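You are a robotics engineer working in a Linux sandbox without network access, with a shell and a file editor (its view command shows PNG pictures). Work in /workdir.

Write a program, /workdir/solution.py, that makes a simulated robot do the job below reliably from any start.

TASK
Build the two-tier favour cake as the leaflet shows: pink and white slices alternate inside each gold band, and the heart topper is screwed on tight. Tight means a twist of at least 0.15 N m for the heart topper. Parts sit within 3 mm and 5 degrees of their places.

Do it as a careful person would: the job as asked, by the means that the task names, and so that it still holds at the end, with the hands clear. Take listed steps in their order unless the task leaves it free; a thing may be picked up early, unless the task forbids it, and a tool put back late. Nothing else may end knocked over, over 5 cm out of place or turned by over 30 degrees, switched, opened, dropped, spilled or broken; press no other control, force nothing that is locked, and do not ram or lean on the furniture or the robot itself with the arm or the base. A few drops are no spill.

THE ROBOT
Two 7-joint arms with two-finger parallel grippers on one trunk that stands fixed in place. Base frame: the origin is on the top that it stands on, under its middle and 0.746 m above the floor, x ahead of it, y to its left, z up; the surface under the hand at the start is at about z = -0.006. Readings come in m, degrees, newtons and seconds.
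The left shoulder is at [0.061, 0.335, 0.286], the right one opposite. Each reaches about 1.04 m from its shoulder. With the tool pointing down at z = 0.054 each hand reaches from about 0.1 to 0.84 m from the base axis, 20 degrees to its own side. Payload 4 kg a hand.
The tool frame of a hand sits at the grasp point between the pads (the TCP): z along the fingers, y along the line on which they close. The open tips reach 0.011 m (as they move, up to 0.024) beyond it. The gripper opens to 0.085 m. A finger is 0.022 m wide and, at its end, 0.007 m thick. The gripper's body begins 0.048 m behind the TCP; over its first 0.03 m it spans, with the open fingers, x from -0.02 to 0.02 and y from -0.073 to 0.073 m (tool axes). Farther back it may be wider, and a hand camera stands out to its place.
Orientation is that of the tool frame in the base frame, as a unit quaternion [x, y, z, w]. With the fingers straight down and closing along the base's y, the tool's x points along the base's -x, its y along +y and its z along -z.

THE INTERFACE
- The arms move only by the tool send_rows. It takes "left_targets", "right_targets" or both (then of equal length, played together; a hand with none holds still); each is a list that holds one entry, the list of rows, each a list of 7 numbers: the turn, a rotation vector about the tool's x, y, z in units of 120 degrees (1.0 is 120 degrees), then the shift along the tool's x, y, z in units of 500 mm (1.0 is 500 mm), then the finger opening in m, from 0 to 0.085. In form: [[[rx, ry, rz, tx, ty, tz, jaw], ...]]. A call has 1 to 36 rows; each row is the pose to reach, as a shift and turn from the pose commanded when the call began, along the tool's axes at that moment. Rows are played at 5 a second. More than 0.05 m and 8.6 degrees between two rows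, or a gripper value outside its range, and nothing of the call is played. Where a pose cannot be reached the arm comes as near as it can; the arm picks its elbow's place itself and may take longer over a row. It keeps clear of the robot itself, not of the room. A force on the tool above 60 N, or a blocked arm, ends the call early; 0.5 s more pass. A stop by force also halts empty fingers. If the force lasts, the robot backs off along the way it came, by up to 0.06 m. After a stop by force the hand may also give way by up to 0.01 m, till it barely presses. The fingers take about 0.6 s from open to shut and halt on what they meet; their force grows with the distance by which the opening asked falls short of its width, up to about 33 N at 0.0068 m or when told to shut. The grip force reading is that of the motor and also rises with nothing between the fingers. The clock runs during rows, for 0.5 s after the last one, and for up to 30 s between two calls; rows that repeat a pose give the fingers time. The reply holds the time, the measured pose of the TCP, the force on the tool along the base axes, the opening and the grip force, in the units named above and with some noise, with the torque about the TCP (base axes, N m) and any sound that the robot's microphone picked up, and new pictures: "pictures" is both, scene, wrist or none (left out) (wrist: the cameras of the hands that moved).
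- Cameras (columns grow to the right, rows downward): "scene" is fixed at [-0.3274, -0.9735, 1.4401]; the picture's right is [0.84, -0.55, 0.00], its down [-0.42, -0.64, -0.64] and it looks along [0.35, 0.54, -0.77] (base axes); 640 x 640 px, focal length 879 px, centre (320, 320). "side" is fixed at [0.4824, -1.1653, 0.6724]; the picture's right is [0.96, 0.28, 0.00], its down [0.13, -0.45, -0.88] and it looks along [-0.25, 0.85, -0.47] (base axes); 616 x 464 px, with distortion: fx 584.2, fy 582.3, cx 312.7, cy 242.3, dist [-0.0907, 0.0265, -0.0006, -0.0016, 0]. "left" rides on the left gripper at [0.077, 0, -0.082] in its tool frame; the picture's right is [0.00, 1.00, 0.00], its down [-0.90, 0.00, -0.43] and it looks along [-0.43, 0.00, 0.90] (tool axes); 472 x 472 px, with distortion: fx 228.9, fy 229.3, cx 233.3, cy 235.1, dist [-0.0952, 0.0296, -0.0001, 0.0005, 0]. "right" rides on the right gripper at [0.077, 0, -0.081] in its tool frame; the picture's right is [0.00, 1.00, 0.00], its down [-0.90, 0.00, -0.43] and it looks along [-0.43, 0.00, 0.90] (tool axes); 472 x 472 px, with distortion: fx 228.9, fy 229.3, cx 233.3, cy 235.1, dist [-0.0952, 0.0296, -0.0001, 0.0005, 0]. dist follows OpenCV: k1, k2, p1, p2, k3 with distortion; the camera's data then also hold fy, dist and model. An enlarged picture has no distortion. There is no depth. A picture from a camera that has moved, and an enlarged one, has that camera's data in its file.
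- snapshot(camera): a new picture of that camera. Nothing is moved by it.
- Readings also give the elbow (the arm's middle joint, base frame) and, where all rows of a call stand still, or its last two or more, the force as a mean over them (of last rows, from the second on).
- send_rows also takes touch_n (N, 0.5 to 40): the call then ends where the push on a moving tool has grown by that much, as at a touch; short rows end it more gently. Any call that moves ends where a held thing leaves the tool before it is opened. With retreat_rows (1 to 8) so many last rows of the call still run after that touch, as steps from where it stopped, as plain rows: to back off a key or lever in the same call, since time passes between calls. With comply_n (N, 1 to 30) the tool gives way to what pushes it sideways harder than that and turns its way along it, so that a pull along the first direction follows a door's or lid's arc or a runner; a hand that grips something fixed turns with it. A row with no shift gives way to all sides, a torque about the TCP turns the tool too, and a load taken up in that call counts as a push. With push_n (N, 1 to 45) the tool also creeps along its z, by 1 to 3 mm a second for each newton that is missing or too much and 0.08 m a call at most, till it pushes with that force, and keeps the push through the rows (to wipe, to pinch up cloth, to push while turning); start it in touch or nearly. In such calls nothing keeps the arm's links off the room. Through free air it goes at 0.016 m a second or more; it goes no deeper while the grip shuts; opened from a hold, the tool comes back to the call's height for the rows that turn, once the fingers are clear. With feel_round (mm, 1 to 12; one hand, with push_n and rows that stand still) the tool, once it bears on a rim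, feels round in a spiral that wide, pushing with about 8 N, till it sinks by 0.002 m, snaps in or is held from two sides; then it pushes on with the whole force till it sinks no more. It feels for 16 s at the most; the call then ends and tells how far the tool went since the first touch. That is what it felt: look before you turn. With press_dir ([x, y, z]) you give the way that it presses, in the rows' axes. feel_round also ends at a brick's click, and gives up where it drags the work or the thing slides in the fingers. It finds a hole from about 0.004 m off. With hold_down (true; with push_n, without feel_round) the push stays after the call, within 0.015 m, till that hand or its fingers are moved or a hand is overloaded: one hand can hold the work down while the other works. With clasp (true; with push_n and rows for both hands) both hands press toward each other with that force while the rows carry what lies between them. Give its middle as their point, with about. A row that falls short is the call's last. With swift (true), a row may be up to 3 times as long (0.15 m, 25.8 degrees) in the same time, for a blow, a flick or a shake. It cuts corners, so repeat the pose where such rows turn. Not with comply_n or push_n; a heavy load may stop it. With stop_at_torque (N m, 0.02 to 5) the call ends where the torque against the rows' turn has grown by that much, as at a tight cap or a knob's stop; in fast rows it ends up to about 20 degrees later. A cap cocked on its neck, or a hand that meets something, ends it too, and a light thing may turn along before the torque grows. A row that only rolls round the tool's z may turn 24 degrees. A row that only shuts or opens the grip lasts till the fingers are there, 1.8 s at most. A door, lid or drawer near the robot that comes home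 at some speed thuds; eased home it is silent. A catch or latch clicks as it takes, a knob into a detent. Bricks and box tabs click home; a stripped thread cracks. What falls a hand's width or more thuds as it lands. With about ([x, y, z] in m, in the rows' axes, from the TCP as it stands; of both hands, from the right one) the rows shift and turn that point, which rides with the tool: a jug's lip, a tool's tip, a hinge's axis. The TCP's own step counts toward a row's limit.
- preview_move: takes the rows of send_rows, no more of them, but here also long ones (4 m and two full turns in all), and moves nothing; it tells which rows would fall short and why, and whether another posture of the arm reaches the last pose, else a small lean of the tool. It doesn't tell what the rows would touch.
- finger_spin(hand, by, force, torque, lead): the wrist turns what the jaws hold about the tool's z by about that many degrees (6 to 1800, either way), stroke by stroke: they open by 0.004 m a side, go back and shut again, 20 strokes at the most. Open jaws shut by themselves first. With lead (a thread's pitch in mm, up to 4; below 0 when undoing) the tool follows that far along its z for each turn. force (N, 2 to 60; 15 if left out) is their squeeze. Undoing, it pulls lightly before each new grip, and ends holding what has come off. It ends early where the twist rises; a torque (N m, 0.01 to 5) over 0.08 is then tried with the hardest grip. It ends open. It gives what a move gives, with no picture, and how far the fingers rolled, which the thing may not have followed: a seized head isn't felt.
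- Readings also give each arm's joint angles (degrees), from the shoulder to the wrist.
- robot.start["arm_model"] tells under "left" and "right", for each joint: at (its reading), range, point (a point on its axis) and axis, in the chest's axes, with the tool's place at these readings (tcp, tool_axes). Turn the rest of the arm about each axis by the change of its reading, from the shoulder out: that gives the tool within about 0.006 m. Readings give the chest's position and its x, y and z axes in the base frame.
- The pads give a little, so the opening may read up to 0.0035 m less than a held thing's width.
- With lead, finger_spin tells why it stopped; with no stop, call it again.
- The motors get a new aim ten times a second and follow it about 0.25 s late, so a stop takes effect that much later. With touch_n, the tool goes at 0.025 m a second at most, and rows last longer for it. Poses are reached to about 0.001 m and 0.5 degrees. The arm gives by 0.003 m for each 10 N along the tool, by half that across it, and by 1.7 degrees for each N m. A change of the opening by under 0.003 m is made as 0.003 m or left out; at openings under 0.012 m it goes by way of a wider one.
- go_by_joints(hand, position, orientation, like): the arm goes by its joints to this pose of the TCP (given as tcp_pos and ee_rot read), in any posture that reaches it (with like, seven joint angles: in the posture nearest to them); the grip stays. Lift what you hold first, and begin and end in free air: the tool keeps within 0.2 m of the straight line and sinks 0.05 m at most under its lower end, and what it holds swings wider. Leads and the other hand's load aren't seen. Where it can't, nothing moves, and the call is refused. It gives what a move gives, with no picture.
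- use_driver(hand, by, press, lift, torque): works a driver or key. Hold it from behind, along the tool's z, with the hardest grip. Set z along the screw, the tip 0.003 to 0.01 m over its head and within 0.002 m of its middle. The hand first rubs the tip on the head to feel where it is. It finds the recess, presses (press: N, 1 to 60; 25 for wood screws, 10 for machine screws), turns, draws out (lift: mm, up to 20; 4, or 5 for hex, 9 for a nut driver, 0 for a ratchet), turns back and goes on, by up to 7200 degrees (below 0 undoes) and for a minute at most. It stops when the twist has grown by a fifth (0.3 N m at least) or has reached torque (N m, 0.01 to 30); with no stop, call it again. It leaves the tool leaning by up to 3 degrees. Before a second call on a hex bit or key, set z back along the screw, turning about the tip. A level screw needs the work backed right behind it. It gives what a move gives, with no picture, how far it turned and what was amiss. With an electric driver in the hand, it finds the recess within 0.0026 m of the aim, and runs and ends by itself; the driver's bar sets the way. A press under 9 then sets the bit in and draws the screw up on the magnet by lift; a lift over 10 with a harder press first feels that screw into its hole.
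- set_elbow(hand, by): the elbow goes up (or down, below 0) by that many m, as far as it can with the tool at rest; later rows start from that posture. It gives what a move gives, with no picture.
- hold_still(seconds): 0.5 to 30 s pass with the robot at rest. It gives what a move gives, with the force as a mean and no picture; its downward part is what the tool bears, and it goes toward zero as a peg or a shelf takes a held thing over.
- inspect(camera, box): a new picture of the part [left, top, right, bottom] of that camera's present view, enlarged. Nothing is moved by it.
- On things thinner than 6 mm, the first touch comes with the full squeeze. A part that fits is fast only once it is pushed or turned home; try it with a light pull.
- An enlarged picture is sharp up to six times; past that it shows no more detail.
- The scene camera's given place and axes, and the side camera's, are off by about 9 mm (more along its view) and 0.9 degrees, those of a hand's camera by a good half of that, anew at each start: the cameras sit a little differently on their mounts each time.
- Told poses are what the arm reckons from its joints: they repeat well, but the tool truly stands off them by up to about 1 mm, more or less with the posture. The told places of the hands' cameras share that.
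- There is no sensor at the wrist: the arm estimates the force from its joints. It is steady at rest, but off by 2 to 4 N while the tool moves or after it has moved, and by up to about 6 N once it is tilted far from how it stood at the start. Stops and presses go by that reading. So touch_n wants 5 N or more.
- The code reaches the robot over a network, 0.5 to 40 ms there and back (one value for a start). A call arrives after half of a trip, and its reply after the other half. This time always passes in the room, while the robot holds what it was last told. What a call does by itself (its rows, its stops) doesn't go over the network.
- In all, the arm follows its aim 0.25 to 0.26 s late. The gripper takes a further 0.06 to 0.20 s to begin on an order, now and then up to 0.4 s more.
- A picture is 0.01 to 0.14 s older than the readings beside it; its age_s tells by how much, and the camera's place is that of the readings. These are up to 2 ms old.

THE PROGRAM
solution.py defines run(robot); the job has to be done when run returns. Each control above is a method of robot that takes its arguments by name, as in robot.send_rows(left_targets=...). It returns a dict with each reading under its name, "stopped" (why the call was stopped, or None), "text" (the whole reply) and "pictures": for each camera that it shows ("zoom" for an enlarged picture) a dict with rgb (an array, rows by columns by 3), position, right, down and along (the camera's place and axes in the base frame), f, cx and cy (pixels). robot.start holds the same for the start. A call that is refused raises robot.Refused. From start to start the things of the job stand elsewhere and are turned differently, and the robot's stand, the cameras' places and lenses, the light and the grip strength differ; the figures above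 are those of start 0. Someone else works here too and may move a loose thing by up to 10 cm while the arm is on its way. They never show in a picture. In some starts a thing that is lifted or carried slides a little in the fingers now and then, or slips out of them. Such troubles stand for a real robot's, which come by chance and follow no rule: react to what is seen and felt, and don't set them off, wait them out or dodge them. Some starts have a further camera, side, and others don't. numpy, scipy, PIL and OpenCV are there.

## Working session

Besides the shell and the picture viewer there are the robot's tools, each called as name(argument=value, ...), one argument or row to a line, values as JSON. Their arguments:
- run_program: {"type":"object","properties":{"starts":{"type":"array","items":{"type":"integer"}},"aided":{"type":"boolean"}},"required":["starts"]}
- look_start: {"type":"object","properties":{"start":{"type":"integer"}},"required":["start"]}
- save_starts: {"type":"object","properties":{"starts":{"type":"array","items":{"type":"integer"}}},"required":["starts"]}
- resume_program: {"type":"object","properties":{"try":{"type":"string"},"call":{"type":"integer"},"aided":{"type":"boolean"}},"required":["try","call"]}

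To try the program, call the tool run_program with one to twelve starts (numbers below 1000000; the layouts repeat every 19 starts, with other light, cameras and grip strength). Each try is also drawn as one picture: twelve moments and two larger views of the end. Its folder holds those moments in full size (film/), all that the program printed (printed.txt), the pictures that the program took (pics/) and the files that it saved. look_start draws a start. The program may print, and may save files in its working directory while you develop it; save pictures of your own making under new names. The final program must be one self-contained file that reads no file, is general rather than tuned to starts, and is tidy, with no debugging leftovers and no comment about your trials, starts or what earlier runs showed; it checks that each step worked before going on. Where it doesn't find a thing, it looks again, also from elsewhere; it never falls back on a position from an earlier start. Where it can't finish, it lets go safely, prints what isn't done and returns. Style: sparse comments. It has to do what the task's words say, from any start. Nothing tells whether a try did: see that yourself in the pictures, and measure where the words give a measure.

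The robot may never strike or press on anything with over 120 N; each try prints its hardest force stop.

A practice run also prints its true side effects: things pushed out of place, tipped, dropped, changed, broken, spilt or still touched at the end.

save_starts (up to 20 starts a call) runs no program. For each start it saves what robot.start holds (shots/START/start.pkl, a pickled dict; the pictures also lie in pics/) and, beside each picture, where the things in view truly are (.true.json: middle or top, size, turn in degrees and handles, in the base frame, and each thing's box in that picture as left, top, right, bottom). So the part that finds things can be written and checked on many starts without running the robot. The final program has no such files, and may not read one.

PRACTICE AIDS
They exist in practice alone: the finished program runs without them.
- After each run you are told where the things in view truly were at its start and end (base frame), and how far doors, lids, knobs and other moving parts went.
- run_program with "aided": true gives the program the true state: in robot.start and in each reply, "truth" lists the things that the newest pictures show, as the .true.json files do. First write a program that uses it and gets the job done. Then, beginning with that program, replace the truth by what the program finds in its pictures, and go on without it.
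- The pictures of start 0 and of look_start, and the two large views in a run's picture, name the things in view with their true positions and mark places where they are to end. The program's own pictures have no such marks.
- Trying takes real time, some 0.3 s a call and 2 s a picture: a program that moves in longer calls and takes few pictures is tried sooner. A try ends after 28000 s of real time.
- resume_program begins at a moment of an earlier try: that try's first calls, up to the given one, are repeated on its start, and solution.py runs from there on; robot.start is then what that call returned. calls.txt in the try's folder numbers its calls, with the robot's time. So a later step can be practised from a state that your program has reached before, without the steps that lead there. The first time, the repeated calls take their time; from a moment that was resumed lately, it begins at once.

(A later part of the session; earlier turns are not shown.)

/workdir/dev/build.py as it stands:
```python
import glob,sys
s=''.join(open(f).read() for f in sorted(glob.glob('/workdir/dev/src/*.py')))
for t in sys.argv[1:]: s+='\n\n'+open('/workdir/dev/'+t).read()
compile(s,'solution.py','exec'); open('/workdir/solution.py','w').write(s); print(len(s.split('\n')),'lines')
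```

```bash
cd /workdir/dev; head -c 29000 src/e_job.py
```

```text
# ---------------------------------------------------------------- the job

LOOKOUTS = (((0.30, 0.38, 0.25), -90, 0), ((0.40, 0.22, 0.24), -165, 10), ((0.32, 0.06, 0.24), -135, -5),
            ((0.24, 0.08, 0.26), 0, -5), ((0.28, 0.32, 0.26), 10, 0), ((0.33, 0.18, 0.26), 80, 15))
STOCK = {(BOARD, "white"): 1, (LONG_PILLAR, "white"): 1, (LARGE_BAND, "gold"): 1, (LARGE_SLICE, "pink"): 4,
         (LARGE_SLICE, "white"): 4, (PLATE, "white"): 1, (SHORT_PILLAR, "pink"): 1, (SMALL_BAND, "gold"): 1,
         (SMALL_SLICE, "pink"): 3, (SMALL_SLICE, "white"): 3, (TOPPER, "red"): 1}
STEPS = (LONG_PILLAR, LARGE_BAND, LARGE_SLICE, PLATE, SHORT_PILLAR, SMALL_BAND, SMALL_SLICE, TOPPER)
SEAT_HEIGHT = dict(zip(STEPS, np.array([17, 13.5, 17, 83, 106, 87, 90, 142]) * MM))
HOVER = 70 * MM
CLEAR_OF_HEART = 48 * MM
SNUG = 0.3  # N m; well over what is asked, as the reading wanders
HOPELESS = 14
PATIENCE = 9


class Job:
    def __init__(self, robot):
        self.robot = robot
        self.arms = Arm(robot, "left"), Arm(robot, "right")
        self.loose, self.cake, self.area, self.tried = [], [], None, Counter()
        self.held, self.H, self.held_width, self.came_from = None, np.eye(4), 0.0, []
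        self.cake_lost, self.tight, self.tries, self.flaws = False, False, 0, []

    # ---- what is where

    def others(self, *parts):
        return [p for p in self.loose + self.cake if p not in parts]

    def built(self, kind):
        return [p for p in self.cake if p.kind is kind]

    def lacking(self, kind, colour):
        return STOCK[kind, colour] - sum(p.kind is kind and p.colour == colour for p in self.others())

    def adopt(self, parts):
        """Takes the parts into account; where that makes one too many, the least certain goes."""
        for part in sorted(parts, key=lambda p: -p.match):
            group = self.cake if part.kind is BOARD else self.loose
            if not any(overlap(part, p) for p in self.others()):
                group.append(part)
                if self.lacking(part.kind, part.colour) < 0:
                    group.remove(min((p for p in group if str(p) == str(part)), key=lambda p: p.match - 0.05 * (p is part)))

    def refresh(self, view):
        """Forgets the loose parts that are no longer where they were, and looks for all that is lacking."""
        for part in list(self.loose):
            if apart(part.T, view.T) < 0.25:
                match, shown = fit([view], [replace(part)], self.others(part), freedom(part, 2, 0.5), (3, 2, 1.5))
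                if shown > 0.7 and match < 0.45:
                    self.loose.remove(part)
        kinds = {kind for kind, colour in STOCK if self.lacking(kind, colour)} | {p.kind for p in self.loose if p.match < 0.8}
        self.adopt(detect(view, self.arm.table, [k for k in KINDS if k in kinds], self.others(), least=0.7))

    def look_from(self, lookout, higher=0.0):
        (x, y, z), facing, tilt = lookout
        self.arm.opening = OPEN
        self.travel(tool_pose((x, self.arm.side * y, z + higher), self.arm.side * facing * DEG, tilt * DEG))
        return self.arm.view()

    def survey(self):
        for arm in self.arms:
            self.use(arm)
            views = []
            for higher in (0, 0.03):
                views += [self.look_from(lookout, higher) for lookout in LOOKOUTS]
                arm.eye, table, parts, agreement = calibrate(views, arm.mount, arm.table)
                if agreement > 0.6:
                    break
            if agreement < 0.45:
                raise Trouble(f"the {arm.name} camera could not be calibrated")
            self.set_level(table - arm.table)
            arm.table = table
            self.adopt([p for p in parts if p.match > 0.7])
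            for view in views:
                self.refresh(view)
        self.search(0.03)
        if not self.cake:
            raise Trouble("no cake board is in sight")
        self.area = cv2.convexHull(cloud_of(self.others())[:, :2].astype(np.float32))

    def search(self, higher=0.0):
        """Looks round till every part is accounted for."""
        for arm, lookout in product(sorted(self.arms, key=lambda a: a is not self.arm), LOOKOUTS):
            if self.cake_lost or any(self.lacking(*sort) for sort in STOCK):
                self.use(arm)
                view = self.look_from(lookout, higher)
                self.cake_lost = self.cake_lost and not self.place_cake(view, afresh=True)
                self.refresh(view)
                if self.area is not None:
                    self.find_strays(view)

    def find_strays(self, view):
        """Looks for lacking parts on the cake, and for toppled ones on the table."""
        for kind, colour in STOCK:
            if self.lacking(kind, colour) and kind is self.undone()[0]:
                found = detect(view, self.seat(kind, 0)[2, 3] + 4 * MM * (kind is TOPPER), [kind], self.others())
                self.adopt([p for p in found if self.on_cake(p.T)])
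            if self.lacking(kind, colour) and ways_to_lie(kind):
                self.adopt(detect_lying(view, self.arm.table, kind, colour, self.others(), self.area))

    def on_cake(self, T):
        return apart(T, self.cake[0].T) < BOARD.radius - 10 * MM

    def set_level(self, by):
        for part in self.others():
            part.T = raised(part.T, by)

    def measure(self, part, reach=3, rise=0.8):
        """Finds a resting part exactly, in an enlarged view."""
        view = self.arm.zoom(part)
        match, _ = fit([view], [part], self.others(part), freedom(part, reach, rise), (reach, reach, 2, 1.5, 1, 1))
        if match < 0.5:
            if part in self.loose:
                self.loose.remove(part)
            raise Trouble(f"the {part} is not where it was")

    def measure_held(self):
        """Finds how the part sits in the hand now; tells whether it has slid."""
        part = self.held
        if not self.holding():
            raise Trouble(f"the {part} has slipped out")
        part.T = self.arm.T @ self.H
        view = self.arm.zoom(part, margin=12 * MM)
        best = fit_held(view, replace(part, T=view.tool @ self.H), self.cake if part.kind in BANDS else [])
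        if best.match < 0.55:
            raise Trouble(f"the {part} sits badly in the hand")
        slide = inv(view.tool @ self.H) @ best.T
        part.T, self.H = best.T, inv(view.tool) @ best.T
        return np.linalg.norm(slide[:3, 3]) > 1.8 * MM or np.linalg.norm(rotvec(slide)) > 1.8 * DEG

    def bring(self, T):
        """Carries the held part to T, and sees that it is there."""
        self.travel(self.carrying(T))
        for _ in range(3):
            if not self.measure_held():
                break
            self.arm.move(self.carrying(T), step=6 * MM, turn=3 * DEG)

    def place_cake(self, view, afresh=False):
        """Fits all that is built to the view, from where it stood or from wherever the view suggests."""
        board, table = self.cake[0], self.arm.table
        others, spots, best = self.loose + [self.held] * bool(self.held), [board.T], None
        for kind, level in ((BOARD, 0), (LARGE_BAND, SEAT_HEIGHT[LARGE_BAND])):
            if afresh and self.built(kind):
                spots += guesses(view, kind, table + level, table_colour(view, table))
        least = 0.5
        for spot in spots:
            cake = [replace(p, T=shift(*np.r_[spot[:2, 3], table] - board.T[:3, 3]) @ p.T) for p in self.cake]
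            rounds = [p for p in cake if not p.kind.period]
            match, shown = fit([view], rounds, [p for p in cake if p.kind.period] + others, freedom(board, 3, 0.1),
                               (4, 4, 3, 2, 1.5, 1, 1))
            if match > least and shown > 0.08:
                best, least = cake, match + 0.15
        for part, found in zip(self.cake, best or ()):
            part.T = found.T
        return best is not None

    def measure_cake(self, kinds=()):
        """Finds the cake exactly, and then its built parts of these kinds."""
        view = self.arm.zoom(*self.cake)
        if not self.place_cake(view):
            self.cake_lost = not self.place_cake(self.arm.view(), afresh=True)
            raise Trouble("the board is not where it was")
        for part in (p for p in self.cake if p.kind in kinds):
            fit([view], [part], self.others(part) + [self.held] * bool(self.held), freedom(part, 0.7, 0.1, 1.5),
                (1.5, 1.5, 1, 1))

    def holding(self):
        return self.held is not None and self.arm.width > 0.4 * self.held_width

    def seat(self, kind, turn):
        """Where a part belongs on the cake, turned that way about the rod."""
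        upper = kind in (SMALL_BAND, SMALL_SLICE)
        guides = self.built(PLATE if upper else BOARD)
        if kind in SLICES:
            guides += self.built(SMALL_BAND if upper else LARGE_BAND)
        x, y = np.mean([p.T[:2, 3] for p in guides], axis=0)
        T = shift(x, y, self.cake[0].T[2, 3] + SEAT_HEIGHT[kind]) @ spin(turn)
        return T @ shift(x=kind.rose_at + 0.4 * MM) if kind in SLICES else T

    def free_seats(self, kind, colour):
        if kind not in SLICES:
            return [self.seat(kind, a) for a in np.arange(24) * 15 * DEG]
        count = 2 * STOCK[kind, colour]
        seats = [self.seat(kind, k * 2 * np.pi / count) for k in range(colour == "white", count, 2)]
        return [T for T in seats if all(apart(T, p.T) > 15 * MM for p in self.built(kind))]

    def free_spots(self, part, goals, rest=np.eye(4)):
        """Poses on the table at which a part may wait for a better grip: those from which the goals are handiest."""
        others, solids = self.others(part), Solids([(part.kind.shape, rest)])
        cloud, places = cloud_of(others), []
        for x, y in product(np.arange(0.14, 0.41, 0.02), np.arange(-0.44, 0.45, 0.02)):
            T = shift(x, y, self.arm.table)
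            room = cv2.pointPolygonTest(self.area, (x, y), True) - part.kind.radius - 10 * MM
            if room > 0 and not any(overlap(replace(part, T=T), p) for p in others):
                gap = min(clearance(solids, T @ spin(a), cloud) for a in np.arange(8) * 45 * DEG)
                strain = min(arm.strain(tool_pose((x, y, 0.1), arm.polar(T)[1])) for arm in self.arms)
                places += [(strain + apart(T, part.T) - 30 * min(gap, 40 * MM), T)] * bool(gap > 6 * MM)
        chosen = []
        for _, T in sorted(places, key=lambda place: place[0]):
            chosen += [T] * all(apart(T, other) > 50 * MM for other in chosen)
        spots = [T @ spin(a) @ rest for T in chosen[:6] for a in np.arange(12) * 30 * DEG]
        return sorted(spots, key=lambda T: round(self.effort(replace(part, T=T), goals), 1))[:30]

    # ---- moving

    def switch(self, arm):
        self.set_level(arm.table - self.arm.table)
        self.arm = arm

    def park(self, arm):
        if apart(arm.aim, arm.rest) > 0.02:
            self.switch(arm)
            self.travel(arm.rest)

    def use(self, arm):
        self.park(self.arms[arm is self.arms[0]])
        self.switch(arm)
        arm.unwind() if arm.flipped() else arm.lift_elbow()

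    def travel(self, goal):
        """Goes there; if the arm flips round on the way, it is set right and goes once more."""
        arm, step = self.arm, 0.03 if self.held else 0.045
        stop = arm.play(self.way_to(goal), step=step, rest=2)
        if not stop and arm.flipped() and abs(arm.reading("joint angles")[0]) > 140:
            arm.aim = arm.T
            arm.unwind()
            stop = arm.play(self.way_to(goal), step=step, rest=2)
        arm.expect(goal, stop)

    def way_to(self, goal):
        """A path over the top of everything, and no higher."""
        arm, load = self.arm, [(self.held.kind.shape, self.H)] if self.held else []
        placed = [(hand_shape(round(w, 3)), np.eye(4)) for w in (arm.width, max(arm.width, arm.opening))] + load
        body = np.vstack([apply(T, shape.cloud) for shape, T in placed])
        hang = -min((body @ T[2, :3]).min() for T in (arm.aim, goal))
        solids, cloud = Solids(placed), cloud_of(self.others())
        for height in arm.table + hang + np.arange(80 if self.cake else 180, 185, 12) * MM:
            path = arm.route(arm.aim, goal, height)
            tall = cloud[cloud[:, 2] > height - hang - 15 * MM]
            if all(clearance(solids, T, tall) > 14 * MM for A, B in zip(path, path[1:-1])
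                   for T in [A] + between(A, B, 0.015)):
                break
        return path

    def options(self, part, goals):
        """The ways to take a part to one of the goals that leave the fingers room, easiest first."""
        kind, plans = part.kind, []
        cloud, starts = cloud_of(self.others(part)), alike_poses(part)
        to_cake = self.on_cake(goals[0])
        carry = goals[0][2, 3] + HOVER if kind in SLICES or not to_cake else self.arm.table + ROD_TOP + 15 * MM

        def ends(arm, grip, poses, room):
            """The poses at which the hand fits with that grip, each with the strain of it."""
            tools = [(T @ grip.G, T) for T in poses]
            strains = [(max(arm.strain(raised(tool, z)) for z in (0, max(carry - T[2, 3], HOVER))), tool, T)
                       for tool, T in tools if from_above(tool)]
            fitting = ((strain, T) for strain, tool, T in sorted(strains, key=lambda s: s[0])
                       if strain < 10 and self.fits(grip.width + room, tool, cloud))
            return list(islice(fitting, 4))

        # Grips are looked at from the cheapest on, and only as far as plans are asked for.
        ways = [(grip.cost + 0.2 * (arm is not self.arm) + 0.4 * self.tried[arm, grip], arm, grip)
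                for arm, grip in product(self.arms, grips(kind)) if not (kind is TOPPER and to_cake and grip.tilt)]
        for cost, arm, grip in sorted(ways, key=lambda way: way[0]) + [(np.inf, None, None)]:
            plans.sort(key=lambda plan: plan.cost)
            while plans and plans[0].cost <= min(cost, HOPELESS):
                yield plans.pop(0)
            if takes := arm and ends(arm, grip, starts, ROOM_TO_TAKE):
                plans += [Plan(cost + a + b, arm, grip, part, start, goal)
                          for (a, start), (b, goal) in product(takes, ends(arm, grip, goals, ROOM_TO_LEAVE))]

    def fits(self, opening, tool, cloud, gap=1.5 * MM):
        """Whether the hand keeps clear of the table and of these points."""
        opening = round(opening, 3)
        return (from_above(tool) and apply(tool, hand_shape(opening).cloud)[:, 2].min() > self.arm.table + gap
                and clearance(hand_solids(opening), tool, cloud) > gap)

    def effort(self, part, goals):
        return next((plan.cost for plan in self.options(part, goals)), HOPELESS)

    def plan(self, part, goals):
        """The easiest of these ways that the arm confirms it can reach."""
        beyond, table = set(), self.arm.table
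        for plan in self.options(part, goals):
            arm, take, leave = plan.arm, plan.start @ plan.grip.G, plan.goal @ plan.grip.G
            ends = [(arm, plan.grip, id(T)) for T in (plan.start, plan.goal)]
            if len(beyond) > 20:
                break
            if beyond.isdisjoint(ends):
                if arm is not self.arm or not beyond:
                    self.use(arm)
                there = arm.route(arm.aim, take, take[2, 3] + HOVER)
                if arm.reaches(there + arm.route(take, leave, 0.2)):
                    part.T, plan.goal = (raised(T, arm.table - table) for T in (plan.start, plan.goal))
                    return plan
                beyond.add(ends[arm.reaches(there)])
        return None

    def errands(self, parts):
        """Parts with their seats, in the order to try; slices are paired off, the most awkward pair first."""
        kind, pairs = parts[0].kind, []
        for colour in {p.colour for p in parts} if kind in SLICES else ():
            alike, seats = [p for p in parts if p.colour == colour], self.free_seats(kind, colour)
            costs = np.array([[self.effort(part, [seat]) for seat in seats] for part in alike])
            pairs += [(costs[i, j], alike[i], [seats[j]]) for i, j in zip(*linear_sum_assignment(costs ** 2))]
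        return ([pair[1:] for pair in sorted(pairs, key=lambda pair: -pair[0])]
                + [(part, self.free_seats(kind, part.colour)) for part in parts])

    def pick(self, part, grip):
        arm = self.arm
        self.tried[arm, grip] += 1
        arm.opening = grip.width + ROOM_TO_TAKE
        self.travel(raised(part.T @ grip.G, HOVER))
        self.refresh(arm.view())
        if part not in self.loose:
            raise Trouble(f"the {part} has been moved")
        self.measure(part, 4)
        fingertips = apply(part.T @ grip.G, [(x, 0, tip_reach(grip.width)) for x in (-11 * MM, 11 * MM)])
        across = (part.T @ grip.G)[:3, 1]
        clear = (cloud_of([part])[:, 2].max() - fingertips[:, 2].min()) * (UP - across * across[2])
        arm.move(shift(*clear + 4 * MM * UP) @ part.T @ grip.G, step=0.02, rest=2)
        self.measure(part)
        arm.move(shift(*clear) @ part.T @ grip.G, part.T @ grip.G, step=4 * MM, touch_n=8)
        arm.set_jaws(0)
        if abs(arm.width - grip.width) > 3.5 * MM:
            raise Trouble(f"the fingers missed the {part}")
        self.loose.remove(part)
        self.held, self.H, self.held_width, self.came_from = part, inv(arm.T) @ part.T, grip.width, [part.T]
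        arm.move(raised(arm.aim, 30 * MM), step=8 * MM, rest=2)
        self.measure_held()

    def carrying(self, T):
        """The tool pose that puts the held part at T."""
        return T @ inv(self.H)

    def let_go(self, rise=60 * MM):
        arm, self.held = self.arm, None
        arm.set_jaws(arm.width + ROOM_TO_LEAVE)
        arm.move(raised(arm.aim, 20 * MM), step=8 * MM, rest=0)
        arm.opening = min(arm.width + 20 * MM, OPEN)
        arm.move(raised(arm.aim, rise - 20 * MM), step=0.02, rest=2)

    def set_down(self, T):
        """Lowers the held part the last millimetres, till it stands."""
        if self.arm.ease(self.carrying(raised(T, -0.6 * MM)), 1 * MM, 6) > 3 * MM or not self.holding():
            raise Trouble(f"the {self.held} does not go down")

    def over_rod(self, turn):
        """Brings the held part's hole just over the rod's tip; returns that pose of the part."""
        arm, kind = self.arm, self.held.kind
        lift = ROD_TOP - SEAT_HEIGHT[kind]
        over = raised(self.seat(kind, turn), lift + 15 * MM)
        lens = (self.carrying(over) @ arm.mount)[:2, 3] - over[:2, 3]
        back = min(np.linalg.norm(lens) - 35 * MM, 42 * MM)
        back += 60 * MM * (back < kind.radius + 18 * MM)
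        self.travel(shift(*-back * unit(lens)) @ self.carrying(over))
        self.measure_held()
        self.measure_cake([BOARD])
        over = raised(self.seat(kind, turn), lift)
        arm.move(self.carrying(raised(over, 12 * MM)), step=0.02)
        self.measure_held()
        arm.move(self.carrying(raised(over, 3 * MM)), step=4 * MM)
        return over

    def onto_rod(self, turn, depth):
        """Feels round the rod's tip till the held part slips that far over it; returns the offset at which it did."""
        arm, over = self.arm, self.over_rod(turn)
        for x, y in np.vstack([(0, 0), circle(1.4 * MM, 6), circle(2.8 * MM, 12)]):
            arm.move(self.carrying(shift(x, y, 3 * MM) @ over), step=2 * MM)
            touched = arm.play([self.carrying(shift(x, y, -8 * MM) @ over)], step=1 * MM, touch_n=6)
            if not self.holding():
                break
            if not touched or (arm.T @ self.H)[2, 3] < over[2, 3] - depth:
                return shift(x, y)
            arm.move(raised(arm.aim, 5 * MM), step=2 * MM, rest=0)
        raise Trouble(f"the {self.held} does not go onto the rod")

    def thread(self, turn):
        home = self.onto_rod(turn, 6 * MM) @ self.seat(self.held.kind, turn)
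        self.arm.ease(self.carrying(raised(home, 3 * MM)), 4 * MM, 8)
        self.set_down(home)

    def start_topper(self, turn):
        self.onto_rod(turn, 4 * MM)
        self.twist(np.pi, 8 * DEG, stop_at_torque=2 * SNUG)

    def twist(self, angle, pace, **options):
        """Turns the held topper clockwise, bearing down on it so that the board stays put."""
        T = self.arm.aim @ self.H
        return self.arm.play([self.carrying(T @ spin(-angle * k / 3)) for k in (1, 2, 3)], turn=pace, rest=2, push_n=13,
                             **options)

    def take_topper(self):
        """Grips the topper on the rod, with the wrist wound back for a stroke."""
        arm, part, grip = self.arm, self.built(TOPPER)[0], grips(TOPPER)[0]
        part.T = min((part.T, part.T @ spin(np.pi)), key=lambda T: abs(arm.polar(T @ grip.G)[2] - 45 * DEG))
        if apart(arm.aim, part.T) > 10 * MM:
            arm.opening = CLEAR_OF_HEART
            self.travel(raised(part.T @ grip.G, 40 * MM))
        else:
            back = arm.polar(arm.aim)[2] - arm.polar(part.T @ grip.G)[2]
            arm.play([arm.aim @ spin(back * k / 3) for k in (1, 2, 3)], turn=16 * DEG, rest=2)
            arm.aim = arm.T
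        self.measure(part)
        arm.move(part.T @ grip.G, step=4 * MM)
        arm.set_jaws(0)
        self.H = inv(arm.aim) @ part.T

    def tighten(self):
        """Turns the topper home stroke by stroke, till its twist stays well above that of the free thread."""
        arm, part, free = self.arm, self.built(TOPPER)[0], []
        for _ in range(16):
            self.take_topper()
            free.append(arm.reading("ft_torque")[2])
            for _ in range(8):
                angle = min(arm.polar(arm.aim)[2] + 90 * DEG, np.pi)
                if self.tight or angle < 10 * DEG or not self.twist(angle, 5 * DEG, stop_at_torque=SNUG):
                    break
                felt = []
                for _ in range(4):
                    self.twist(1.3 * DEG, 1 * DEG)
                    felt.append(arm.reading("ft_torque")[2] - np.mean(free))
                self.tight = np.mean(felt[1:]) > SNUG
            part.T = arm.T @ self.H
            if self.tight:
                return self.let_go()
            arm.set_jaws(CLEAR_OF_HEART)
            free.append(arm.reading("ft_torque")[2])
        raise Trouble("the heart topper does not get tight")

    def lay_band(self, turn):
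        kind = self.held.kind
        self.bring(raised(self.seat(kind, turn), 25 * MM))
        self.measure_cake([BOARD, PLATE])
        self.check_room(raised(self.seat(kind, turn), 2 * MM))
        self.arm.move(self.carrying(raised(self.seat(kind, turn), 7 * MM)), step=6 * MM)
        self.set_down(self.seat(kind, turn))
        down = self.arm.aim  # a band that has caught on the disc drops over it when it is moved about
        self.arm.play([shift(x, y) @ down for x, y in circle(1.2 * MM, 8)] + [down], step=0.7 * MM, touch_n=12)

    def set_slice(self, turn):
        """Lowers a slice wide of its neighbours, slides it in over the band and sets it down."""
        arm, kind = self.arm, self.held.kind
        wide = shift(x=6 * MM)
        self.bring(raised(self.seat(kind, turn) @ wide, kind.height + 12 * MM))
        self.measure_cake([PLATE, SMALL_BAND] if kind is SMALL_SLICE else [BOARD, LARGE_BAND])
        seat = self.seat(kind, turn)
        self.check_room(seat)
        arm.move(self.carrying(raised(seat @ wide, kind.height + 5 * MM)), step=4 * MM)
        way = raised(seat @ wide, 19 * MM), raised(seat, 19 * MM), raised(seat, 3 * MM)
        arm.move(*map(self.carrying, way), step=3 * MM, touch_n=7, rest=0)
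        self.set_down(seat)

    def check_room(self, T):
        if not self.fits(self.arm.width + ROOM_TO_LEAVE, self.carrying(T), cloud_of(self.others()), 0):
            raise Trouble(f"the fingers have no room to set the {self.held} down")

    def mount(self, turn):
        """Puts the held part on the cake."""
        part, kind = self.held, self.held.kind
        method = (self.set_slice if kind in SLICES else self.lay_band if kind in BANDS
                  else self.start_topper if kind is TOPPER else self.thread)
        if kind is TOPPER:
            turn += 110 * DEG - self.arm.polar(self.carrying(self.seat(kind, turn)))[2]
        for tries_left in (2, 1, 0):
            try:
                method(turn)
                break
            except Trouble:
                if not (tries_left and self.holding()):
                    raise
                self.arm.move(raised(self.arm.aim, 30 * MM), step=6 * MM)
        part.T = self.arm.T @ self.H if kind is TOPPER else self.seat(kind, turn)
        self.loose.append(part)
        self.let_go()
        self.measure(part, rise=0.1 if kind in SLICES else 0.8)
        if kind in BANDS:
            self.measure_cake([BOARD, PLATE])
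        self.accept(part)

    def accept(self, part):
        """Counts a part on the cake as built if it sits in its place; else it stays loose, and so is set anew."""
        kind = part.kind
        off = inv(min(self.free_seats(kind, part.colour), key=lambda T: apart(T, part.T))) @ part.T
        aside, above = np.linalg.norm(off[:2, 3]) / MM, off[2, 3] / MM
        if kind in BANDS:
            miss = max(min(aside / 1.2, above / 1.3), aside / 2.5)
        elif kind in SLICES:
            miss = max(aside / 2.3, abs(heading(off)) / (3.5 * DEG))
        else:
            miss = max(aside / 3, above / (9 if kind is TOPPER else 4))
        if miss > 1 and (self.tries < 4 or miss > 2 or kind is TOPPER):
            return False
        self.flaws += [f"the {part} sits {aside:.1f} mm off its place"] * bool(miss > 1.3)
        self.loose.remove(part)
        self.cake.append(part)
        return True

    def put_down(self, spots):
        """Sets the held part on the table."""
        arm, part, cloud = self.arm, self.held, cloud_of(self.others())
        for _, spot in sorted(enumerate(spots), key=lambda s: arm.strain(self.carrying(s[1])) + 0.02 * s[0]):
            tool = self.carrying(spot)
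            if self.fits(arm.width + ROOM_TO_LEAVE, tool, cloud) and arm.reaches(arm.route(arm.aim, tool, 0.2)):
                break
        else:
            raise Trouble(f"there is no place to put the {part} down")
        self.travel(raised(tool, HOVER))
        with suppress(Trouble):
            self.measure_held()
        arm.play([self.carrying(raised(spot, 8 * MM))], step=5 * MM, touch_n=7)
        arm.play([self.carrying(raised(spot, -1 * MM))], step=1 * MM, touch_n=6)
        part.T = spot
        self.loose.append(part)
        self.let_go()

    def add(self, kind):
        """Puts one more part of that kind on the cake, or at least where that will be easier."""
        parts = [p for p in self.loose if p.kind is kind]
        parts = [p for p in parts if self.on_cake(p.T)] or [p for p in parts if not p.lies()] or parts
        if not parts:
            raise Trouble(f"no {kind.name} is in sight")
        if self.on_cake(parts[0].T) and self.accept(parts[0]):
            return
        for part, seats in self.errands(parts) if not parts[0].lies() else ():
            if plan := self.plan(part, seats):
                self.pick(part, plan.grip)
                return self.mount(heading(plan.goal))
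        part = parts[0]
        spots = self.free_spots(part, self.free_seats(kind, part.colour))
        plan = spots and self.plan(part, spots)
        if spots and not plan and part.lies():
            spots = self.free_spots(part, spots[:8], resting(kind, -part.T[2, :3]))
            plan = spots and self.plan(part, spots)
        if not plan:
            raise Trouble(f"the {part} cannot be reached")
        self.pick(part, plan.grip)
        self.put_down([plan.goal])

    def recover(self):
        """Frees the hand without harm."""
        arm = self.arm
        if not self.holding():
            self.held = None
            arm.set_jaws(max(arm.opening, arm.width + ROOM_TO_LEAVE))
        arm.play([raised(arm.aim, np.clip(0.2 - arm.aim[2, 3], 5 * MM, 40 * MM))], step=6 * MM)
        if self.held:
            self.put_down(self.free_spots(self.held, self.free_seats(self.held.kind, self.held.colour)) + self.came_from)

    def undone(self):
        """The steps still to do, in the leaflet's order."""
        short = [k for k in STEPS if len(self.built(k)) < sum(n for (kind, _), n in STOCK.items() if kind is k)]
        return short or [TOPPER] * (not self.tight)

    def build(self):
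        self.survey()
        self.finish()

    def finish(self):
        trouble, most = None, 0
        while self.undone():
            if len(self.cake) > most:
                most, self.tries, self.tried = len(self.cake), 0, Counter()
            self.tries += 1
            if self.tries > PATIENCE:
                raise Trouble(trouble or f"no grip was found for the {self.undone()[0].name}")
            try:
                if trouble:
                    self.recover()
                   
```

```bash
cd /workdir/dev; tail -c +28900 src/e_job.py; echo ------; cat hook.py; echo -----; cat dbg.py; echo ----; cat x.py; echo; cat rp.py
```

```text
)
            try:
                if trouble:
                    self.recover()
                    self.search(self.tries % 2 * 0.03)
                self.tighten() if self.built(TOPPER) else self.add(self.undone()[0])
                trouble = None
            except Trouble as error:
                trouble = str(error)


def run(robot):
    job = Job(robot)
    try:
        job.build()
    except (Trouble, robot.Refused) as trouble:
        print(f"Stopped, because {trouble}. Not done: {', '.join(kind.name for kind in job.undone())}.")
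        with suppress(Trouble, robot.Refused):
            job.recover()
    with suppress(Trouble, robot.Refused):
        job.park(job.arm)
    for flaw in job.flaws:
        print(f"Not right: {flaw}.")
------
_fit=fit; _REC=open('fits.pkl','wb'); _LAST={}
def _ser(ps): return [(p.kind.name,p.T,p.colour,p.match) for p in ps]
def fit(views,parts,others,spread,reaches,frame=None,*more):
    import sys; who=sys._getframe(1).f_code.co_name
    T0=parts[0].T; v=views[0]
    if who not in('detect','refresh','detect_lying') and _LAST.get('v') is not v:
        _pk.dump(dict(n=_N[0],who=who.replace('fit_held','measure_held'),view={k:x for k,x in vars(v).items() if k not in('image','gripper')},width=_LAST['w'],parts=_ser(parts),others=_ser(others)),_REC); _REC.flush()
    out=_fit(views,parts,others,spread,reaches,frame,*more)
    if who not in('detect','refresh','detect_lying'): _LAST['v']=v
    if who not in('detect','refresh','detect_lying','fit_held'):
        D=inv(frame)@parts[0].T@inv(T0)@frame if frame is not None else shift(*-T0[:3,3])@parts[0].T@inv(T0)@shift(*T0[:3,3])
        say(' ',who,parts[0],'at',parts[0].T[:3,3]*1e3,'d',pp(D),'m %.2f s %.2f'%out[:2]); (out[0]<0.65 or parts[0].lies()) and show(views[0],parts,f'{who} {out[0]:.2f}',others)
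    return out
_vi=View.__init__
def _vinit(s,picture,mount,eye,opening): _LAST['w']=opening; _vi(s,picture,mount,eye,opening)
View.__init__=_vinit
_mh=Job.measure_held
def _mh2(s):
    H=s.H; _LAST['v']=None
    try: return _mh(s)
    finally:
        v=_LAST['v']
        if v:
            D=s.H@inv(H); p=replace(s.held,T=v.tool@s.H); m=_fit([v],[replace(p)],s.cake if p.kind in BANDS else [],(0,)*6,(1,)); big=np.linalg.norm(D[:3,3])>1.8*MM or np.linalg.norm(rotvec(D))>1.8*DEG
            say('  held',p,'d',pp(D),'m %.2f s %.2f'%m,'SLIDE'*bool(big))
            if big or m[0]<0.75: show(v,[p],f'held {m[0]:.2f}',s.cake)
Job.measure_held=_mh2
def _ti(s,msg): Exception.__init__(s,msg); say('TROUBLE',msg)
Trouble.__init__=_ti
def _wrap(cls,name,after):
    f=getattr(cls,name)
    def g(self,*a,**k):
        r=f(self,*a,**k); after(self,r,*a,**k); return r
    setattr(cls,name,g)
def _pl(self,p,*a,**k):
    if p: say('PLAN',p.part,p.arm.name,'from',p.start[:2,3]*1e3,'to',p.goal[:3,3]*1e3,round(heading(p.goal)/DEG),'facing',round(heading(p.grip.G)/DEG),'tilt',round(p.grip.tilt/DEG),'cost %.1f'%p.cost)
    else: say('NO PLAN',a[0],a[0].T[:2,3]*1e3)
_wrap(Job,'plan',_pl)
_wrap(Arm,'set_jaws',lambda s,r,w:say('  jaws',round(w*1e3,1),round(s.width*1e3,1),s.reading('gripper_force'),s.reading('wrist_force')))
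def _py(s,r,path,**k):
    if k.get('touch_n') or r: say('  guarded',bool(r),'err',(s.T[:3,3]-path[-1][:3,3])*1e3,s.reading('wrist_force'))
_wrap(Arm,'play',_py)
_wrap(Arm,'unwind',lambda s,r:say('  UNWIND',s.reading('joint angles'),s.T[:3,3]*1e3))
_le=Arm.lift_elbow
def _le2(s):
    j,T=s.reading('joint angles'),s.T; n=_N[0]; _le(s); n!=_N[0] and say('  elbow',j.round(),s.reading('joint angles').round())
Arm.lift_elbow=_le2
_wrap(Job,'twist',lambda s,r,a,*x,**k:say('  twist',round(a/DEG),bool(r),'tw %.1f'%(s.arm.polar(s.arm.T)[2]/DEG),'M %.2f'%s.arm.reading('ft_torque')[2],'F',s.arm.reading('wrist_force'),'w %.1f'%(s.arm.width*1e3)))
_wrap(Job,'tighten',lambda s,r:say('CHECK tight'))
_acc=Job.accept
def _acc2(s,p):
    D=inv(min(s.free_seats(p.kind,p.colour),key=lambda T:apart(T,p.T)))@p.T; r=_acc(s,p); say('CHECK'*(not r),'seated',p,pp(D)); return r
Job.accept=_acc2
_dl=detect_lying
def detect_lying(view,*a):
    r=_dl(view,*a)
    for p in r: say('CHECK lying',p,pp(p.T),'%.2f'%p.match); show(view,[p],'lying')
    return r
def save_state(job):
    _pk.dump(dict(n=_N[0],arm=job.arm.name,arms=[{k:v for k,v in vars(a).items() if k not in('robot',)} for a in job.arms],
      rest={k:v for k,v in vars(job).items() if k not in('robot','arms','arm','loose','cake') and (k=='area' or isinstance(v,(int,float,bool,str)))},
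      loose=[(p.kind.name,p.T,p.colour,p.match) for p in job.loose],cake=[(p.kind.name,p.T,p.colour,p.match) for p in job.cake]),open(f'state{_N[0]}.pkl','wb')); say('STATE',_N[0],len(job.loose),len(job.cake))
def load_state(robot,f):
    d=_pk.load(open(f,'rb')); job=Job.__new__(Job); job.robot=robot; job.held=None; job.tried=Counter(); job.came_from=[]; job.cake_lost=job.tight=False; job.tries=0; job.flaws=[]; job.held_width=0; job.H=np.eye(4); _N[0]=d['n']; job.arms=[]; vars(job).update(d['rest'])
    for v in d['arms']:
        a=Arm.__new__(Arm); vars(a).update(v); a.robot=robot; job.arms.append(a)
    job.arm=[a for a in job.arms if a.name==d['arm']][0]; K={k.name:k for k in KINDS}
    job.loose=[Part(K[n],*r) for n,*r in d['loose']]; job.cake=[Part(K[n],*r) for n,*r in d['cake']]
    return job
_wrap(Job,'add',lambda s,r,*a,**k:save_state(s))
def _sv(s,r):
    for a in s.arms: say(a.name,a.eye[:3,3]*1e3,rotvec(a.eye)*1e3,round(a.table*1e3,1))
    say('lacking',[(k.name,c) for k,c in STOCK if s.lacking(k,c)]); save_state(s)
_wrap(Job,'survey',_sv)
_run=run
def run(robot):
    try: _run(Spy(robot))
    except Trouble as e: print(e)
    except _Limit: print('LIMIT')
    except Exception as e:
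        import traceback; say('CRASH',traceback.format_exc()[-900:]); print('CRASH',repr(e)[:100])
    say('END'); say('real',round(_os.stat('log.txt').st_mtime-_T0),'cpu',round(_tm.process_time()))
-----
import pickle as _pk, os as _os, time as _tm
_T0=_tm.time(); _MAX=[1100,5400]
class _Limit(BaseException): pass
np.set_printoptions(precision=1,suppress=True,linewidth=200)
_LOG=open('log.txt','w'); _N=[0,0]; _JL=open('joints.txt','w')
_T0=_os.stat('log.txt').st_mtime
def say(*a): print(f'[{_N[0]}]',*a,file=_LOG,flush=True)
def pp(T): return f'{T[:3,3]*1e3} {rotvec(T)/DEG}'
def draw(view,parts,others=(),scale=1.5):
    im=view.image-12; im=np.clip(im[...,::-1]*min(1.6,240/np.percentile(im,99)),0,255).astype(np.uint8); im=cv2.resize(im,None,fx=scale,fy=scale,interpolation=cv2.INTER_CUBIC)
    so=view.solids(list(parts)+list(others))
    for p in parts:
        e=Edges(view,p,so,0.001)
        if not len(e.local): continue
        for q,h in zip((view.project(apply(p.T,e.local))+0.5)*scale-0.5,e.hit): cv2.circle(im,tuple(np.round(q).astype(int)),1,(0,255,0) if h else (0,0,255),-1)
    return im
def show(view,parts,tag,others=()):
    _os.makedirs('dbg',exist_ok=True); im=draw(view,parts,others); cv2.putText(im,f'{_N[0]} {tag}',(5,20),0,.6,(0,255,255),2); _N[1]+=1
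    cv2.imwrite(f'dbg/{_N[1]:03d}_{_N[0]:03d}.jpg',im)
class Spy:
    def __init__(s,r): s.r=r; s.start=r.start; s.Refused=r.Refused
    def __getattr__(s,k):
        def call(**kw):
            if _N[0]>_MAX[0] or _os.stat('log.txt').st_mtime-_T0>_MAX[1]: raise _Limit()
            _N[0]+=1
            try: rep=getattr(s.r,k)(**kw)
            except s.Refused as e: say('TEXT refused',k,e); raise
            if k=='preview_move' and 'short' in rep['text']: say('preview',rep['text'][:300].replace('\n',' '))
            if k=='send_rows': h='left' if 'left_targets' in kw else 'right'; print(_N[0],h,rep[h+'_tcp_pos'],rep[h+'_joint angles'],file=_JL,flush=True)
            if rep.get('stopped'): say('STOP',rep['stopped'][:150])
            for l in rep['text'].split('\n'):
                if any(w in l for w in('sound','heard','out of reach','microphone')) and k!='preview_move': say('TEXT',l[:200])
            return rep
        return call
----
def _run(robot):
    """topple some parts, then stand them up again"""
    job=Job(robot); job.survey(); rng=np.random.default_rng(int(abs(job.cake[0].T[0,3])*1e5))
    for kind in (LONG_PILLAR,TOPPER,LARGE_SLICE,SMALL_SLICE,SHORT_PILLAR):
      try:
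        part=rng.choice([p for p in job.loose if p.kind is kind]); col=part.colour; seats=job.free_seats(kind,col); job.tried=Counter()
        spots=job.free_spots(part,seats); plan=job.plan(part,spots); job.pick(part,plan.grip); arm=job.arm; cloud=cloud_of(job.others())
        C=[]
        for S in spots[:12]:
          for a in rng.random(12)*2*np.pi:
            T=S@resting(kind,(np.cos(a),np.sin(a),-0.4 if kind in SLICES else -0.6)); T=raised(T,12*MM); tool=job.carrying(T)
            if tool[2,2]<-0.45 and apply(tool,hand_shape(0.05).cloud)[:,2].min()>arm.table+0.004 and clearance(hand_solids(0.05),tool,cloud)>0.003: C.append((arm.strain(tool)+rng.random(),tool))
        if not C: say('CHECK cannot topple',part); job.put_down(spots); continue
        tool=min(C,key=lambda c:c[0])[1]; job.travel(raised(tool,HOVER)); arm.move(tool,step=0.01); job.held=None; arm.set_jaws(0.05); arm.play([raised(arm.aim,0.08)],step=0.01); say('CHECK toppled',part,(tool@job.H)[:3,3]*1e3); save_state(job)
      except Trouble: pass
      for k in range(4):
        try:
            job.recover(); job.search(); L=[p for p in job.loose if p.lies() and p.kind is kind]
            if not L: say('CHECK lacking',job.lacking(kind,col)); break
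            keep=job.loose; _e=job.errands
            part=L[0]; spots=job.free_spots(part,seats); plan=job.plan(part,spots)
            if not plan: plan=job.plan(part,job.free_spots(part,spots[:8],resting(kind,-part.T[2,:3])))
            if not plan: break
            job.pick(part,plan.grip); job.put_down([plan.goal]); job.measure(part); say('CHECK stood',part,part.lies())
        except Trouble: pass
      STOCK[kind,col]-=job.lacking(kind,col)

"""replay: recs(run) -> logged fits with their views"""
import glob,json,pickle,sys,os
exec(''.join(open(f).read() for f in sorted(glob.glob('/workdir/dev/src/*.py'))))
_d=open('/workdir/dev/dbg.py').read(); exec(_d[_d.index('def pp'):_d.index('def show')]); np.set_printoptions(precision=1,suppress=True,linewidth=200)
K={k.name:k for k in KINDS}
def parts_of(L): return [Part(K[n],*r) for n,*r in L]
def recs(run,upto=2000):
    run='/workdir/runs/'+run; J=[(f,json.load(open(f))) for f in sorted(glob.glob(run+'/pics/*_zoom.json'),key=lambda f:int(os.path.basename(f).split('_')[0]))[:700]]
    f=open(run+'/fits.pkl','rb'); k=0
    while True:
        try: r=pickle.load(f)
        except Exception: return
        if r['n']>upto: return
        for i in range(k,len(J)):
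            j=J[i][1]
            if abs(j['f']-r['view']['focal'][0])<0.06 and abs(j['cx']-.5-r['view']['centre'][0])<0.06 and abs(j['cy']-.5-r['view']['centre'][1])<0.06: break
        else: continue
        k=i+1; r['file']=J[i][0][:-4]+'png'; r['parts']=parts_of(r['parts']); r['others']=parts_of(r['others']); r['part']=r['parts'][0]; yield r
def view_of(r):
    v=View.__new__(View); vars(v).update(r['view']); rgb=cv2.imread(r['file'])[...,::-1]
    v.image=cv2.GaussianBlur(rgb.astype(np.float32),(0,0),0.8)+12; v.gripper=(hand_shape(round(r['width'],3),1.3*MM,wrist=False),v.tool); return v
def sheet(ims,cols=3,size=520,out='/tmp/m.png'):
    L=[]
    for im,tag in ims:
        im=cv2.resize(im,(size,size),interpolation=cv2.INTER_AREA); cv2.putText(im,str(tag),(5,18),0,.55,(0,255,255),2); L.append(im)
    L+=[np.zeros_like(L[0])]*(-len(L)%cols); cv2.imwrite(out,np.vstack([np.hstack(L[i:i+cols]) for i in range(0,len(L),cols)]))
def state(run,n):
    d=pickle.load(open(f'/workdir/runs/{run}/state{n}.pkl','rb')); job=Job.__new__(Job); job.held=None; job.tried=Counter(); job.H=np.eye(4); job.arms=[]; vars(job).update(d['rest'])
    for v in d['arms']:
        a=Arm.__new__(Arm); vars(a).update(v); job.arms.append(a)
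    job.arm=[a for a in job.arms if a.name==d['arm']][0]; job.loose=parts_of(d['loose']); job.cake=parts_of(d['cake']); job.area=d['rest'].get('area',cv2.convexHull(cloud_of(job.others())[:, :2].astype(np.float32))); return job
def wide(run,n,arm,opening=0.085):
    f=f'/workdir/runs/{run}/pics/{n:03d}_{arm.name}'; j=json.load(open(f+'.json')); j['rgb']=cv2.imread(f+'.png')[...,::-1]
    return View(j,arm.mount,arm.eye,opening)
```

```bash
cd /workdir/dev; grep -A14 CRASH ../runs/025_start1/log.txt | tail -16; python build.py dbg.py hook.py
```

```text
[214] CRASH Traceback (most recent call last):
  File "solution.py", line 1693, in run
    try: _run(Spy(robot))
         ~~~~^^^^^^^^^^^^
  File "solution.py", line 1706, in _run
    part=rng.choice([p for p in job.loose if p.kind is kind]); col=part.colour; seats=job.free_seats(kind,col); job.tried=Counter()
                                                                                      ~~~~~~~~~~~~~~^^^^^^^^^^
  File "solution.py", line 1174, in free_seats
    seats = [self.seat(kind, k * 2 * np.pi / count) for k in range(colour == "white", count, 2)]
             ~~~~~~~~~^^^^^^^^^^^^^^^^^^^^^^^^^^^^^
  File "solution.py", line 1166, in seat
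    x, y = np.mean([p.T[:2, 3] for p in guides], axis=0)
    ^^^^
TypeError: cannot unpack non-iterable numpy.float64 object

1699 lines
```

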